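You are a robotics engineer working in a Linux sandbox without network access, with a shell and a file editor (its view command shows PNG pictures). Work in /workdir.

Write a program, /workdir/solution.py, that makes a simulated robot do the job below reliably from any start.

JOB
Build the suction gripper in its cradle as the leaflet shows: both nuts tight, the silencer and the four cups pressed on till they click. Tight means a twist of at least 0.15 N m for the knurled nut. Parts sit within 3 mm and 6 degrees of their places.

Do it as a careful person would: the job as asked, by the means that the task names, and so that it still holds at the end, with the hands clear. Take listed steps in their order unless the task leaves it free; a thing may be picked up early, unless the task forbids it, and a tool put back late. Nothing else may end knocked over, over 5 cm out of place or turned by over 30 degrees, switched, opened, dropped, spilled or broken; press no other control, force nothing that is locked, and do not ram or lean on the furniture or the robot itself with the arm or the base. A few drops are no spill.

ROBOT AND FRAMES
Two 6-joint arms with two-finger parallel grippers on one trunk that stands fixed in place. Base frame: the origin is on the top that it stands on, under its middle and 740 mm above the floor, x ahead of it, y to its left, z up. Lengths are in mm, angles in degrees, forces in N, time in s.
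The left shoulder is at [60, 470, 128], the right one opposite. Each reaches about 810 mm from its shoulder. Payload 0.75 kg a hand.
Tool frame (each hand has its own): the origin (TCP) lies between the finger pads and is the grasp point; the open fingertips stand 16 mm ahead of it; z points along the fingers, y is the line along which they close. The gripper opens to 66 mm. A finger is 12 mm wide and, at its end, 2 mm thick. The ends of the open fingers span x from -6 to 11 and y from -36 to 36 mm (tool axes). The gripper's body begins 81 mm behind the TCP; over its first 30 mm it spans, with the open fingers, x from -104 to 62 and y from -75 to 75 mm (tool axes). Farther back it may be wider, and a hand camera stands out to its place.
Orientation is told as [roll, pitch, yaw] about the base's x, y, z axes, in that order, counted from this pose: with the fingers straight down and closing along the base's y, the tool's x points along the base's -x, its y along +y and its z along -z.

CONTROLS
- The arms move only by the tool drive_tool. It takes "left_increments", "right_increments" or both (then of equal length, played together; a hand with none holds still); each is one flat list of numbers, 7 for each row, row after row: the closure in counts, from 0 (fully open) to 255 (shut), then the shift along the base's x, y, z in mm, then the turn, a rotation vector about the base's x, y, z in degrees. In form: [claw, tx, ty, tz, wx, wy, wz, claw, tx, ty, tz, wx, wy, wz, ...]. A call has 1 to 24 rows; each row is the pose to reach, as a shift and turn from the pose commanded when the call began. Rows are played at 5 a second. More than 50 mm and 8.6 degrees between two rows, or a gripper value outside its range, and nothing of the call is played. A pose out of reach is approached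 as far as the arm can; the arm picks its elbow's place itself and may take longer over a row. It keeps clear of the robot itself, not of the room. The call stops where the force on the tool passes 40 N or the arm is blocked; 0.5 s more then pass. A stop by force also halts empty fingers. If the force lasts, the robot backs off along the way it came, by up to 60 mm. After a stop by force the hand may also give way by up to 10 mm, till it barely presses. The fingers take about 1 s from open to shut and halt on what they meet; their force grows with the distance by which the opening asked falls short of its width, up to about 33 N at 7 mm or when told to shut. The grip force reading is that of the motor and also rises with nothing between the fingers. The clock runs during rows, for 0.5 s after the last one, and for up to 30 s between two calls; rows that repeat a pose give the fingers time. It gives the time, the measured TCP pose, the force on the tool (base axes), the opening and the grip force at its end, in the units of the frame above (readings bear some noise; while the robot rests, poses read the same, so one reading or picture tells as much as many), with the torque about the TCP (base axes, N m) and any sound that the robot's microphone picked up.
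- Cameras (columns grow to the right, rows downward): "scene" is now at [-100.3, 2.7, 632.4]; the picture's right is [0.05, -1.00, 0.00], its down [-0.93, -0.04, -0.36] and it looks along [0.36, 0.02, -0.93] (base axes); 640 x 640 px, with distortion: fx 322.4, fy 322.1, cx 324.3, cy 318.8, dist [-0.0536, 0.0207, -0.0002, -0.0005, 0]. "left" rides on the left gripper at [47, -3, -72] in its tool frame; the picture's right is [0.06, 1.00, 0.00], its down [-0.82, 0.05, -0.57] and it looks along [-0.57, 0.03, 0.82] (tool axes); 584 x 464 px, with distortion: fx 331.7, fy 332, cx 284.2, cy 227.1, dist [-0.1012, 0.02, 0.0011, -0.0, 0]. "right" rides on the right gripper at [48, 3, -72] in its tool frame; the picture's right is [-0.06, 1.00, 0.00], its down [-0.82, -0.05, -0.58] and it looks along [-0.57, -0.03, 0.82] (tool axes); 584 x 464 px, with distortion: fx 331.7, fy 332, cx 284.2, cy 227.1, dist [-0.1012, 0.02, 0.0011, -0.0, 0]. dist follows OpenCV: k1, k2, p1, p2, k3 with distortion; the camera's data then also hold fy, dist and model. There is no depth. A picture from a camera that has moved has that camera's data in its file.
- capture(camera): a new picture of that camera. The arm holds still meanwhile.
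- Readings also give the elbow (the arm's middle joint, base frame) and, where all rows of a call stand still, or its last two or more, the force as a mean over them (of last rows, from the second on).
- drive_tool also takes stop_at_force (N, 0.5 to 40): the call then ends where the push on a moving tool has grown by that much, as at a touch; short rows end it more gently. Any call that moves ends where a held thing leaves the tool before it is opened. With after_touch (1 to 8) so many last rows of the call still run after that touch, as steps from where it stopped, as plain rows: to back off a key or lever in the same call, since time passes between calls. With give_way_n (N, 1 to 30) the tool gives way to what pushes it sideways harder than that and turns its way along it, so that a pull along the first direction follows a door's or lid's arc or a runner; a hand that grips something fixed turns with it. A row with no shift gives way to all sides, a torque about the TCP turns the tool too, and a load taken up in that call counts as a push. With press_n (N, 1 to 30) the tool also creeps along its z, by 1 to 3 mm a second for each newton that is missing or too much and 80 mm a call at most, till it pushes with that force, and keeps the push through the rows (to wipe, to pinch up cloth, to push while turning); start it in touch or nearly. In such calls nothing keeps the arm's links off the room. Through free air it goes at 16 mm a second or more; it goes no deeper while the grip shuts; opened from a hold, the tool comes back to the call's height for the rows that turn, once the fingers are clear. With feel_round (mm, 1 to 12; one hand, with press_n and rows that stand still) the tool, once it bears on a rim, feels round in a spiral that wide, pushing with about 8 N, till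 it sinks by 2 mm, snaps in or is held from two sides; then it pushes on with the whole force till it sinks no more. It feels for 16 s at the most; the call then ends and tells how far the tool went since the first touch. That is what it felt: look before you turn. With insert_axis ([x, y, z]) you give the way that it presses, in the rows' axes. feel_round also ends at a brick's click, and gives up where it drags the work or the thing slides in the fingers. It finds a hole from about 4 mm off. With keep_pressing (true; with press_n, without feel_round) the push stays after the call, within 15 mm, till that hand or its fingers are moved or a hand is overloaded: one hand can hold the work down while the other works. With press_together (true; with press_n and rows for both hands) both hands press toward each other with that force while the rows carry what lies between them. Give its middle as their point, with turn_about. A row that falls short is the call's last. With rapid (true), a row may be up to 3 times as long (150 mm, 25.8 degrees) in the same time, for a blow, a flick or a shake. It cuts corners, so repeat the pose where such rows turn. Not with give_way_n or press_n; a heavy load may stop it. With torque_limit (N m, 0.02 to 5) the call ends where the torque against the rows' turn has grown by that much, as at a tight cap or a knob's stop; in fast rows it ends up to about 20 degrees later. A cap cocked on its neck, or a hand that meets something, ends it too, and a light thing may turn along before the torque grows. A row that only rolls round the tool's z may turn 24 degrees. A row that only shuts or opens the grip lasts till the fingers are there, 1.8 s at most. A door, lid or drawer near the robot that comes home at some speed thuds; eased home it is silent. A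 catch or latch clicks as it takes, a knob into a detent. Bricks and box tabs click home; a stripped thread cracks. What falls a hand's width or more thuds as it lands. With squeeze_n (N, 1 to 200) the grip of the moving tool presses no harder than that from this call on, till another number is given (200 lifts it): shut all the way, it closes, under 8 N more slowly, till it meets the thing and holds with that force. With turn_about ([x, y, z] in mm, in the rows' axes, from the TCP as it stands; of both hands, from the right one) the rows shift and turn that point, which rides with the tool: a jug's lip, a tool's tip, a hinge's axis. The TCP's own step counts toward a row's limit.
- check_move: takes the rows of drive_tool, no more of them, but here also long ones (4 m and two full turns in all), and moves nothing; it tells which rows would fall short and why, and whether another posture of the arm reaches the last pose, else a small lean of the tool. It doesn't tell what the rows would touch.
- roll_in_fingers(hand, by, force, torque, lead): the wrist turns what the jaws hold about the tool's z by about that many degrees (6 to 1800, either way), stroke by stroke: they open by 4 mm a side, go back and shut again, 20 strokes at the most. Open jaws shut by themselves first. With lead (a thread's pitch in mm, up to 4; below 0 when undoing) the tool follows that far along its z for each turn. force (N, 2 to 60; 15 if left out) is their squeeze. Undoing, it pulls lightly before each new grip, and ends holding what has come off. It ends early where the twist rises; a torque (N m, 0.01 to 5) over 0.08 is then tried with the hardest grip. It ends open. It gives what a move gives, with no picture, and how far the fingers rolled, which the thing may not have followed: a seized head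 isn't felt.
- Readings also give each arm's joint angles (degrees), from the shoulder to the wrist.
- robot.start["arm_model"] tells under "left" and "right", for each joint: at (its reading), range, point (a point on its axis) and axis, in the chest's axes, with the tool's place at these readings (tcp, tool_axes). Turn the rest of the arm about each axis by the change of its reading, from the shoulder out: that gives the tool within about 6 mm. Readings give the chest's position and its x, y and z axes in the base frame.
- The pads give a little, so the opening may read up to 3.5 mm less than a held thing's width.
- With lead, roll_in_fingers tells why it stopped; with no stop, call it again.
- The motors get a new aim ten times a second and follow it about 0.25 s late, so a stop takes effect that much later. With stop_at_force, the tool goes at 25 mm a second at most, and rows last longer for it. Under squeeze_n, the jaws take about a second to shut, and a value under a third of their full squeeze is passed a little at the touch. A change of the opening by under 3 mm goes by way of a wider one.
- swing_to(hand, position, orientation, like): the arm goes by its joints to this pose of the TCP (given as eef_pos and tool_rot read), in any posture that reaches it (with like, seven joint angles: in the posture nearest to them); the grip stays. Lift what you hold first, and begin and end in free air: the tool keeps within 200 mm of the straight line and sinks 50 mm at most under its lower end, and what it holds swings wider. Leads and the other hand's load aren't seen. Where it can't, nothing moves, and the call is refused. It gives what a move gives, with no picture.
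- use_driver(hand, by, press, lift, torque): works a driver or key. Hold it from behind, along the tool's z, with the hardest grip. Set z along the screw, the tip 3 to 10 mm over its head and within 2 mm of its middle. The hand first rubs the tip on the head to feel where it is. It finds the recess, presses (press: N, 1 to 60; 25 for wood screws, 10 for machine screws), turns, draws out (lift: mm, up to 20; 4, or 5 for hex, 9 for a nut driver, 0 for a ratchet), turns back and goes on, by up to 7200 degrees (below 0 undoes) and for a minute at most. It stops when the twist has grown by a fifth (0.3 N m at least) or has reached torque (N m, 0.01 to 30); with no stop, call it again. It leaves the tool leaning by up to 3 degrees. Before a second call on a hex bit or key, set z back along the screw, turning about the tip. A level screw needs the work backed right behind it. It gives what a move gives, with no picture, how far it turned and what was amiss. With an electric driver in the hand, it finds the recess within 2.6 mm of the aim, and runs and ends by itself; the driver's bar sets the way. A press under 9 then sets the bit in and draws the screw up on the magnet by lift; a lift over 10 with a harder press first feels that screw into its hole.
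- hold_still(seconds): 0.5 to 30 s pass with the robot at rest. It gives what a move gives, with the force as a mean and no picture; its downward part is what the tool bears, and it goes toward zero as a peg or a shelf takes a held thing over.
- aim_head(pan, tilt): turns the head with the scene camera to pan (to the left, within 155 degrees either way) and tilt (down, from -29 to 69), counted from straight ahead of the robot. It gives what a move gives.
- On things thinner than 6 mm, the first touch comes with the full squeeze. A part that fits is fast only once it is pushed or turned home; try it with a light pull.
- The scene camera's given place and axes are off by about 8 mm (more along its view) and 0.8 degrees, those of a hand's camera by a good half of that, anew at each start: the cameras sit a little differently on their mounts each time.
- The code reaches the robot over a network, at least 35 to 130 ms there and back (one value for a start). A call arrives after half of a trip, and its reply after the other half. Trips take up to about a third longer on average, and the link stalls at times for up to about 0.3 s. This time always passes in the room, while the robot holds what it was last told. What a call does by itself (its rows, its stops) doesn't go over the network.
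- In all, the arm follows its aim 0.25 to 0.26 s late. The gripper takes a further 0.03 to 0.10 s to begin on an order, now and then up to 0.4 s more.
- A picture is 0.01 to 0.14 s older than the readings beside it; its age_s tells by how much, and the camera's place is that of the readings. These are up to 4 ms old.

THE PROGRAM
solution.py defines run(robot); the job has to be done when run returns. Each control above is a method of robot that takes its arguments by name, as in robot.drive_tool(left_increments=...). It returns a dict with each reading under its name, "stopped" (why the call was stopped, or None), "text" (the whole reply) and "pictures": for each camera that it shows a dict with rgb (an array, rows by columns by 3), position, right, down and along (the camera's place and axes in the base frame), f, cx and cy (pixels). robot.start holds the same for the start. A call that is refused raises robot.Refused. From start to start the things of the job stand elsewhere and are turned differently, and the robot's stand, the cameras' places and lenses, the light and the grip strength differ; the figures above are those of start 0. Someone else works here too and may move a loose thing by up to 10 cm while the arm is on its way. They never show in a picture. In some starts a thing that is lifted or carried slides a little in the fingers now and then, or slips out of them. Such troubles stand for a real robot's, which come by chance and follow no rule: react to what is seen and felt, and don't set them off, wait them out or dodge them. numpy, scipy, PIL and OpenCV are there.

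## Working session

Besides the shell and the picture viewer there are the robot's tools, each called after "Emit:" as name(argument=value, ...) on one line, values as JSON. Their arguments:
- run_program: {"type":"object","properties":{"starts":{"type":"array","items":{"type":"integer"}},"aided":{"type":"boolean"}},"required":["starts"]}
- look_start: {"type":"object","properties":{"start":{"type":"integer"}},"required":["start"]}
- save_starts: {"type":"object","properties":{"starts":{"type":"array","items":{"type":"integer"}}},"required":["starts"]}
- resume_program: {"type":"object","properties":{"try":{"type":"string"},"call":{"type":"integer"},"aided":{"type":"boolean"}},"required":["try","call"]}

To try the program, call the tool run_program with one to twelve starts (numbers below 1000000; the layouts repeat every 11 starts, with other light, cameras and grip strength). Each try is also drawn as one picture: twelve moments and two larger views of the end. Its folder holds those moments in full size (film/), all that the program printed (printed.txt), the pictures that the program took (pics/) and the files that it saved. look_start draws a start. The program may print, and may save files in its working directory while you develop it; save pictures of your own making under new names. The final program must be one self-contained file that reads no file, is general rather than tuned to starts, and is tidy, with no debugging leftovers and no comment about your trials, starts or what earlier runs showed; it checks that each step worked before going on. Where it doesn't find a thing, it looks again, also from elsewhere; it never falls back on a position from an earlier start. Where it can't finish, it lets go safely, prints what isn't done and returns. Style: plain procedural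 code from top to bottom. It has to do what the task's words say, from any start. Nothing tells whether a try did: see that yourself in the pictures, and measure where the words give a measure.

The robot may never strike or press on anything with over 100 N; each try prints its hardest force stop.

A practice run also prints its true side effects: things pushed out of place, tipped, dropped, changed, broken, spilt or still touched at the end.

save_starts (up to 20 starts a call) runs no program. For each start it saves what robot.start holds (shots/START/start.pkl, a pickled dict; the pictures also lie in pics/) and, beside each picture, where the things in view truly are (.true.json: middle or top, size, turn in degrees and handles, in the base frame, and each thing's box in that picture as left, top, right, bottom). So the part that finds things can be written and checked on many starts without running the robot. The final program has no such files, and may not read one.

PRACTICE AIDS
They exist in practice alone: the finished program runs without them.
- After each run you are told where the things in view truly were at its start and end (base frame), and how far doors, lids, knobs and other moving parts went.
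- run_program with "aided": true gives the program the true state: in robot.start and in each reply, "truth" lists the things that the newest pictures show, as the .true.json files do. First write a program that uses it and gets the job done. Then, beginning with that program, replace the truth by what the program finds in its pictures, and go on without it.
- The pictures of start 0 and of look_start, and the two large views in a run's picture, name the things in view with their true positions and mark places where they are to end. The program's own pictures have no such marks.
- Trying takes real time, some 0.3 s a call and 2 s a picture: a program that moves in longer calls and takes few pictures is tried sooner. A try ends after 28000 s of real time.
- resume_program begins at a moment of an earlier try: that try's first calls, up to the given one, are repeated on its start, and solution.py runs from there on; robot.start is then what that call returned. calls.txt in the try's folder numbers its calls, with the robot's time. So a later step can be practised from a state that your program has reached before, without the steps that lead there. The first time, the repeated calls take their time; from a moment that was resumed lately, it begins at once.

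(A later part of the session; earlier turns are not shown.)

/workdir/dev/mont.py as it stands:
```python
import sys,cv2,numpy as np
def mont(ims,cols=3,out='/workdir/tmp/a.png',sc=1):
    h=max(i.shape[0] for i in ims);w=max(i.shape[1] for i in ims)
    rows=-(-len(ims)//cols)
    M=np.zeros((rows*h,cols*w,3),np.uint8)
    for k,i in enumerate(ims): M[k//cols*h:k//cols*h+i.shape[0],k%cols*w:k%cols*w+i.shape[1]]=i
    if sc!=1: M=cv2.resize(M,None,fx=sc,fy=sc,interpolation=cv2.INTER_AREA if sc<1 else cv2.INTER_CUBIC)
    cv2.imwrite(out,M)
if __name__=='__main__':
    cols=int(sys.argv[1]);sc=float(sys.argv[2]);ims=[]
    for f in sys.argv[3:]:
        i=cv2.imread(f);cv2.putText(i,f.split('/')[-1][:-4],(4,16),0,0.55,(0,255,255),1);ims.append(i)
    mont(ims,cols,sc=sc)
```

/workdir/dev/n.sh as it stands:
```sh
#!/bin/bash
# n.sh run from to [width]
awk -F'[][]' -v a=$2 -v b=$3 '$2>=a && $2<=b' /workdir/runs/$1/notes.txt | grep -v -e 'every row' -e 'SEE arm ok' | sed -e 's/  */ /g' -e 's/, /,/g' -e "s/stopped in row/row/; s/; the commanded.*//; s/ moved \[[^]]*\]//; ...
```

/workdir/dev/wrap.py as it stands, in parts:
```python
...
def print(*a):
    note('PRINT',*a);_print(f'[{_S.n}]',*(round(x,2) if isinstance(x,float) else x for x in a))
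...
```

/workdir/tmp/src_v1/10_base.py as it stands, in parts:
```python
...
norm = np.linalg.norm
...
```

View /workdir/tmp/a.png

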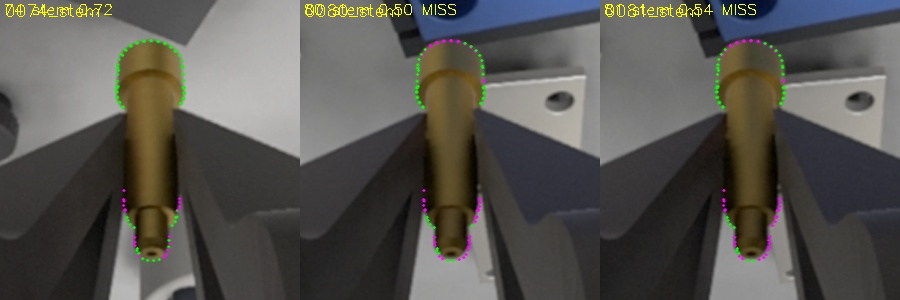

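```bash
cd /workdir; dev/n.sh 017_start13 437 468 125 | sed -e 's/screw_down.//; s/ T .*//' | grep -v -e set_fingers; python3 - <<'P'
import pickle
s,l=pickle.load(open('runs/017_start13/log.pkl','rb'))
for i in (453,454,456,457,463,464,466,467): print(i,l[i-1][2]['left_joint angles'],[round(x,2) for x in l[i-1][1]['left_increments'][-6:]])
P
```

```text
[437] SEE nut ok 0.79 at [123.25 30.65 63.41] yaw -270.0 tilt 0.4 slot [-0.11 -0.21 0.12 0.03 0.3 0. ] ERR [8.21 0.7 0.41] t0
[439] roll_by l [118.4,41.1,78.6] [-3.5,-2.5,-138.2] F [-0.1,2.6,0.1]
[440] l [118.6,40.9,78.9] [-4.0,-3.4,-138.3] F [-0.2,2.1,-0.2]
[442] roll_freely/roll_by l [119.5,43.6,75.8] [4.2,-1.1,88.0] F [-0.3,3.5,-3.5]
[443] settle l [118.9,41.9,79.5] [4.4,-2.1,88.0] F [0.0,2.7,-0.3]
[444] settle l [118.5,40.2,80.1] [2.7,-2.1,87.6] F [-0.2,0.1,0.1]
[444] SETTLE 2 [-0.1 0.46 -0.26 -0.22 0.2 0.32]
[446] roll_by l [119.4,40.9,80.2] [-5.4,-1.3,-138.0] F [-1.1,8.3,-0.8]
[447] l [118.8,41.1,81.1] [-6.9,-1.7,-138.4] F [-1.8,8.5,0.8]
[449] roll_freely/roll_by l [119.3,42.1,77.0] [4.8,-3.5,87.5] F [-0.6,3.4,-3.8]
[450] settle l [117.6,41.4,77.8] [4.7,-3.3,87.6] F [-0.1,-1.0,-1.2]
[451] settle l [118.4,37.9,83.1] [2.5,-1.2,87.4] F [1.0,-7.2,1.1]
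[452] settle l [118.2,40.9,80.4] [2.7,-2.3,87.3] F [0.2,-0.1,-0.8]
[452] SETTLE 3 [ 0.21 -0.19 -0.48 -0.49 0.25 0.4 ]
[454] roll_by l [119.1,40.8,81.2] [-6.7,-0.3,-137.8] F [-0.9,7.8,-0.3]
[455] l [119.2,40.2,82.3] [-9.4,-0.2,-138.0] F [-0.8,6.6,-1.3]
[457] roll_freely/roll_by l [120.4,41.8,77.3] [5.0,-5.1,87.6] F [-0.4,1.5,-2.8]
[458] settle l [119.7,41.2,78.3] [5.2,-5.0,87.9] F [-0.2,3.2,-2.4]
[459] settle l [119.1,38.6,82.3] [2.9,-1.4,88.2] F [0.7,-8.5,1.6]
[460] settle l [118.5,40.7,81.9] [3.0,-2.0,88.0] F [0.3,-1.5,0.9]
[461] settle l [118.5,41.5,80.1] [3.1,-2.3,87.8] F [-0.1,4.4,-1.2]
[462] settle l [118.6,41.4,80.2] [3.1,-2.3,87.8] F [0.3,-0.3,0.4]
[462] SETTLE 5 [-0.13 -0.69 -0.25 -0.5 -0.15 0.09]
[464] roll_by l [119.0,39.9,82.1] [-8.9,2.0,-138.3] F [-0.9,3.5,0.3]
[465] l [120.4,39.2,84.1] [-13.4,4.8,-139.0] F [-0.8,7.0,-3.8]
[467] roll_freely/roll_by l [119.5,39.8,77.5] [5.0,-8.0,86.3] F [0.4,-3.6,-3.8]
[468] settle l [119.0,38.7,79.6] [4.7,-7.6,86.6] F [1.9,-3.9,-1.0]
453 [81.3, 20.9, 0.0, 90.0, 2.3, 71.8, 167.9] [0.0, 0.0, 0.0, 0.0, 0.0, 0.0]
454 [80.4, 22.6, 0.0, 87.4, 4.0, 75.6, -58.6] [-0.19, -0.1, 0.0, 9.33, -4.42, 133.5]
456 [79.7, 24.3, 0.0, 84.4, 5.5, 80.0, -59.7] [0.0, 0.0, 0.0, 0.0, 0.0, 0.0]
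457 [80.2, 23.0, 0.0, 87.5, 3.9, 75.5, 166.8] [0.19, 0.1, -0.01, -14.39, 10.11, -133.23]
463 [81.1, 20.8, 0.0, 90.2, 2.6, 71.8, 168.0] [0.0, 0.0, 0.0, 0.0, 0.0, 0.0]
464 [80.8, 24.7, 0.0, 84.0, 3.1, 79.9, -58.2] [-0.19, -0.1, 0.01, 11.24, -8.53, 132.73]
466 [80.6, 28.6, 0.0, 77.9, 3.3, 88.1, -58.4] [0.0, 0.0, 0.0, 0.0, 0.0, 0.0]
467 [80.7, 25.3, 0.0, 84.0, 3.1, 79.6, 166.5] [0.19, 0.1, -0.0, -14.54, 21.63, -132.26]
```

```bash
cd /workdir; cat > dev/slides.py <<'P'
import sys,pickle,numpy as np
from scipy.spatial.transform import Rotation as R
np.set_printoptions(precision=1,suppress=True)
for run in sys.argv[1:]:
    st,log=pickle.load(open(f'{run}/log.pkl','rb'));last={};claw={}
    for i,(n,k,o) in enumerate(log):
        for s in('left','right'):
            if n=='drive_tool' and s+'_increments' in k:
                claw[s]=k[s+'_increments'][-7]
                if claw[s]<250: last.pop(s,None)
        if n=='capture' and claw.get(k['camera'],0)>250 and o.get('truth'):
            s=k['camera'];p=np.array(o[s+'_eef_pos']);M=R.from_euler('xyz',o[s+'_tool_rot'],degrees=True).as_matrix()@np.diag([-1,1,-1])
            t=min([t for t in o['truth'] if 'holder' not in t['name'] and 'rest' not in t['name']],key=lambda t:np.linalg.norm(t['centre']-p));v=M.T@(t['centre']-p)
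            if s in last and (np.linalg.norm(v-last[s][0])>2.2 or abs(t['tilt']-last[s][1])>3): print(run[-7:],i+1,t['name'],v-last[s][0],'tilt',last[s][1],t['tilt'])
            last[s]=(v,t['tilt'])
P
python3 dev/slides.py runs/017_start* | grep -v nut;  python3 dev/slides.py runs/017_start* | grep -c nut; grep -h -o "w 8.[0-9] [0-9.]*" runs/017_start1[14]/notes.txt runs/017_start20/notes.txt | sed -n '1p;$p'; dev/n.sh 017_start20 211 219 150; grep -h LEFT runs/017_start15/notes.txt runs/017_start21/notes.txt | sed 's/  */ /g' | tr '\n' ';'
```

```text
0
w 8.5 33.2
w 8.6 23.0
[211] SEE plate ok 0.73 at [ 86.75 -250.51 15.98] yaw -247.1 tilt 0.0 slot [-17.63 -3.92 -0.02 -0. -0.03 -1.07] ERR [-4.25 -1.52 -0.02] t0 y113 0.1s
[212] fetch/set_fingers r [80.2,-242.3,32.7] [0.5,-2.8,112.7] F [0.8,6.8,-0.8] T 0.0 w 53.4 23.1 
[213] fetch/glide r [79.2,-244.5,44.7] [0.7,-2.7,112.7] F [-0.7,-1.3,-4.7] T 0.04 w 53.4 22.7 
[214] fetch/glide r [79.0,-242.9,82.1] [0.9,-2.9,113.0] F [0.2,-3.6,-3.2] T 0.0 w 53.4 22.6 
[215] SEE plate ok 0.67 at [ 86.25 -251.4 65.21] yaw -247.3 tilt 0.1 slot [ 0.23 0.02 -0.45 -0.03 -0.17 -0.29] ERR [-3.76 -1.41 0.21] t0 y113 0.3s
[217] carry/travel/glide r [78.2,-241.6,125.8] [1.0,-3.2,113.6] F [0.0,-0.2,-3.0] T 0.01 w 53.4 22.9 
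[218] carry/travel/glide r [108.6,6.9,112.9] [2.1,-1.2,90.1] F [0.5,1.2,-1.4] T 0.04 w 53.4 23.1 
[219] SEE plate MISS 0.15 at [114.05 -2.92 94.99] yaw 89.0 tilt 1.0 slot [ 0.23 0.02 -0.45 -0.03 -0.17 -0.29] ERR [-1.96 -1.87 1.99] t1 y90 0.1s
[219] SEE body MISS 0.00 at [112.49 -2.59 11.38] yaw 89.5 tilt 0.2 slot [-0.01 0.05 -0.61 -0.14 -0.01 0.02] ERR [-2.6 -3.54 -0.12] t0 y90 0.0s
[60] LEFT 2.0 [-1.7 8.6 -6.5] ;[61] LEFT 2.02 [-0.5 2. -2.3] ;[62] LEFT 1.57 [-0.8 3. 1.3] ;[63] LEFT -0.06 [ 0.2 -3. 9.2] ;[103] LEFT -1.29 [ 0.3 2.3 -1. ] ;[137] LEFT -0.49 [0.4 3.3 1.2] ;[175] LEFT -0.69 [-0.4 -0.4 3.8] ;[212] LEFT -1.03 [ 0.7 -0.2 0.4] ;[248] LEFT -0.42 [-0.8 0.4 -3.3] ;[294] LEFT 6.47;[419] LEFT 6.31;[529] LEFT 1.36 [-1.9 -2.9 -1. ] snap;[556] LEFT 0.08 [1.3 7. 4.4] snap;[591] LEFT 0.73 [0.9 3.6 3.8] snap;[629] LEFT 0.35 [1.3 5.2 6.1] snap;[715] LEFT 0.22 [1.5 3.8 3.5] snap;[45] LEFT -0.02 [ 0.6 -1.7 -3. ] ;[92] LEFT -1.04 [ 1. 2. -0.7] ;[124] LEFT -0.13 [-0.6 -3.9 -2.5] ;[159] LEFT 0.22 [-0.2 1.4 2.5] ;[207] LEFT -0.94 [0.2 4.3 1.5] ;[254] LEFT -0.78 [-0.2 -2.1 -2. ] ;[306] LEFT 6.06;[419] LEFT 6.34;[539] LEFT 0.66 [2.2 9.6 4.4] snap;[573] LEFT 0.29 [-0.3 -0.2 -1. ] ;[574] LEFT 0.48 [0.6 6.9 4. ] ;[575] LEFT -0.64 [1.4 9.3 8.8] snap;[620] LEFT 0.33 [-0.1 12.3 1.5] snap;[663] LEFT 0.54 [2.1 7.6 2.2] ;[664] LEFT -0.59 [2.3 8.3 8.3] snap;[697] LEFT 0.57 [1.1 2.4 3.6] ;[698] LEFT -0.23 [0.6 2.8 9.5] snap;Traceback (most recent call last):
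  File "/workdir/dev/slides.py", line 12, in <module>
    s=k['camera'];p=np.array(o[s+'_eef_pos']);M=R.from_euler('xyz',o[s+'_tool_rot'],degrees=True).as_matrix()@np.diag([-1,1,-1])
                             ~^^^^^^^^^^^^^^
KeyError: 'right_eef_pos'
Traceback (most recent call last):
  File "/workdir/dev/slides.py", line 12, in <module>
    s=k['camera'];p=np.array(o[s+'_eef_pos']);M=R.from_euler('xyz',o[s+'_tool_rot'],degrees=True).as_matrix()@np.diag([-1,1,-1])
                             ~^^^^^^^^^^^^^^
KeyError: 'right_eef_pos'
```

```bash
cd /workdir; sed -i "s/        for s in('left','right'):/        if isinstance(o,dict) and 'left_eef_pos' in o: q=o\n        for s in('left','right'):/; s/np.array(o\[s+'_eef_pos'\])/np.array(q[s+'_eef_pos'])/; s/o\[s+'_tool_rot'\]/q[s+'_tool_rot']/" dev/slides.py; python3 dev/slides.py runs/017_start* | head -20; python3 - <<'P'
import pickle,numpy as np
for r,c in(('11',217),('17',220),('20',228)):
    s,l=pickle.load(open(f'/workdir/runs/017_start{r}/log.pkl','rb'))
    t=[(i+1,o['time_s']) for i,(n,k,o) in enumerate(l[:c]) if n=='drive_tool' and 'right_increments' in k and k['right_increments'][0]>250 and i>150]
    print(r,'grip at',t[0],'lost',t[-1],l[c-1][2].get('heard'))
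P
python3 dev/mont.py 2 1 $(ls runs/017_start17/pics/*scene.png | tail -1) $(ls runs/017_start17/pics/*right.png | tail -1)
```

```text
start11 38 gripper body [-2.5 -1.9  2.6] tilt 0 0
start11 79 cup stem [-2.7 -0.4 -1.5] tilt 0 1
start11 111 cup stem [-2.8 -0.4 -2. ] tilt 0 1
start11 144 cup stem [-1.6 -1.3 -1.2] tilt 0 1
start12 39 gripper body [1.2 2.  0.6] tilt 0 0
start12 86 cup stem [-2.7  1.6  1.5] tilt 1 0
start12 120 cup stem [-0.9  1.3  2.7] tilt 0 1
start12 154 cup stem [-2.   1.8  0.2] tilt 0 0
start12 194 cup stem [-1.7  2.7  1.4] tilt 1 1
start12 265 knurled nut [-2.8 -1.6  1.7] tilt 0 0
start12 268 knurled nut [ 2.5  2.9 -0.3] tilt 0 3
start12 382 knurled nut [ 3.6  4.5 -0.6] tilt 0 1
start13 37 gripper body [-4.3  2.2 -2.2] tilt 0 0
start13 84 cup stem [-3.2 -1.   0.7] tilt 0 0
start13 117 cup stem [-5.4 -0.9  1.3] tilt 2 3
start13 161 cup stem [-3.9 -2.6 -0.7] tilt 0 0
start13 197 cup stem [-6.7 -3.7 -1.4] tilt 0 1
start13 241 retaining plate [-3.2 -7.2 -0.3] tilt 0 1
start13 280 knurled nut [20.9  7.6  0.3] tilt 0 2
start13 408 knurled nut [-16.3   8.8   0.8] tilt 0 0
11 grip at (212, 343.4) lost (217, 351.3) None
17 grip at (213, 340.8) lost (220, 353.3) None
20 grip at (212, 332.4) lost (228, 360.1) None
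```

View /workdir/tmp/a.png

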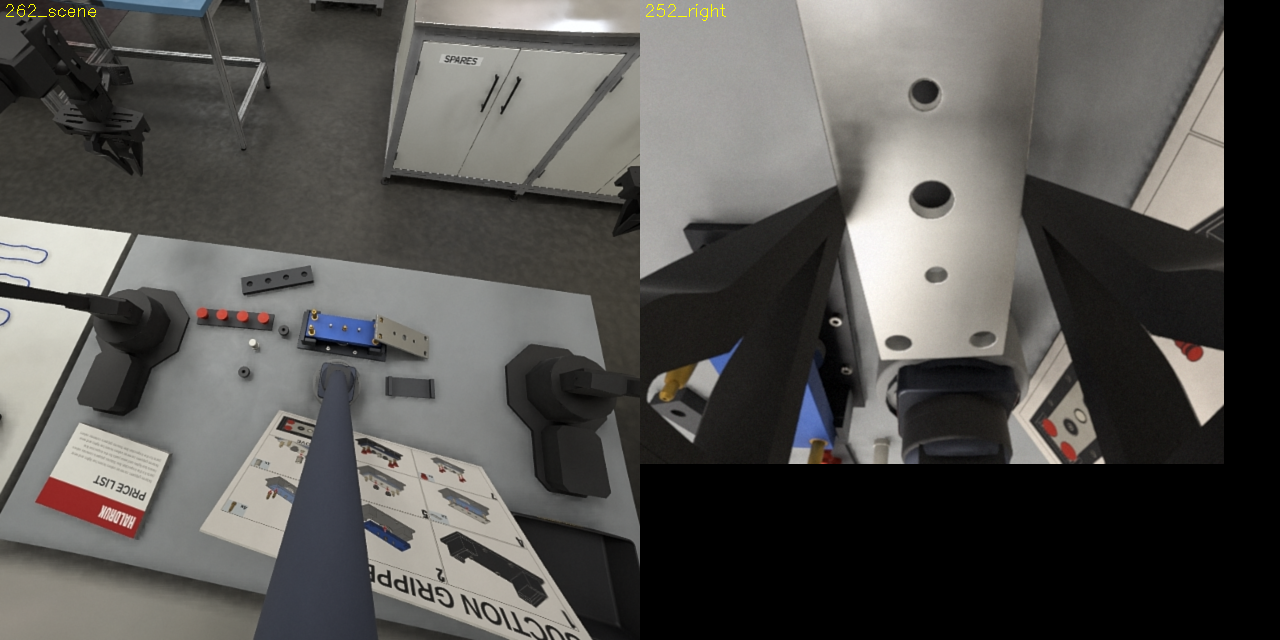

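```bash
cd /workdir; cat > dev/slides.py <<'P'
import sys,re,numpy as np
np.set_printoptions(precision=1,suppress=True)
for run in sys.argv[1:]:
    held=False;out=[];S=[]
    for l in open(f'{run}/notes.txt'):
        if 'STEP' in l: kind=l.split()[-1]
        if 'fetch/set_fingers' in l: held=True;S=[]
        if held and ('let_go' in l or 'TROUBLE' in l):
            held=False
            if S:
                S=np.array(S);d=(S[-1,1:]-S[0,1:])[[0,2,4]];f=S[0,1:][[0,2,4]]
                out.append(f'{kind[:2]}{S[:,0].min():.2f}'+(f'D{d}' if abs(d).max()>.9 else '')+(f'F{f}' if abs(f[:2]).max()>1.2 or abs(f[2])>3 else ''))
        m=re.search(r'SEE (\w+) \w+ ([\d.]+).*slot \[([^]]*)\]',l)
        if held and m and m[1]==kind: S.append([float(m[2]),*map(float,m[3].split())])
    print(run[-7:],*out)
P
python3 dev/slides.py runs/017_start*
```

```text
start11 bo0.95 st0.63 st0.65 st0.67 st0.63 pl0.75
start12 bo0.97 st0.61 st0.66 st0.67 st0.68 pl0.72 nu0.72 nu0.62
start13 bo0.96 st0.64 st0.25D[-0.6 -5.7 -2.7] st0.70 st0.71 pl0.72 nu0.71 nu0.66
start14 bo0.91 st0.50
start15 bo0.04D[-0.2 -7.3  0.1] st0.72 st0.68 st0.69 st0.72 pl0.68 nu0.76 nu0.65 si0.66 cu0.88 cu0.74 cu0.89 cu0.92
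start16 bo0.96 st0.58 st0.53D[ 1.9 -1.4  3.9] st0.49 st0.59 pl0.72 nu0.58 nu0.65
start17 bo0.93 st0.70 st0.64F[-1.1 -1.3 -0.5] st0.58 st0.68 pl0.74
start18 bo0.97 st0.60 st0.69 st0.71 st0.64 pl0.69 nu0.64 nu0.51D[ 3.9 -5.4  9.5]
start19 bo0.95 st0.65 st0.67 st0.66 st0.64 pl0.69 nu0.66
start20 bo0.96 st0.63 st0.63 st0.64 st0.66 pl0.15D[-0.4 -3.1  0.1]
start21 bo0.95 st0.57 st0.67 st0.60 st0.67 pl0.65 nu0.71 nu0.62 si0.49D[-0.4  1.3 -0.6] cu0.78 cu0.77 cu0.88 cu0.24D[0.  1.4 0.1]
```

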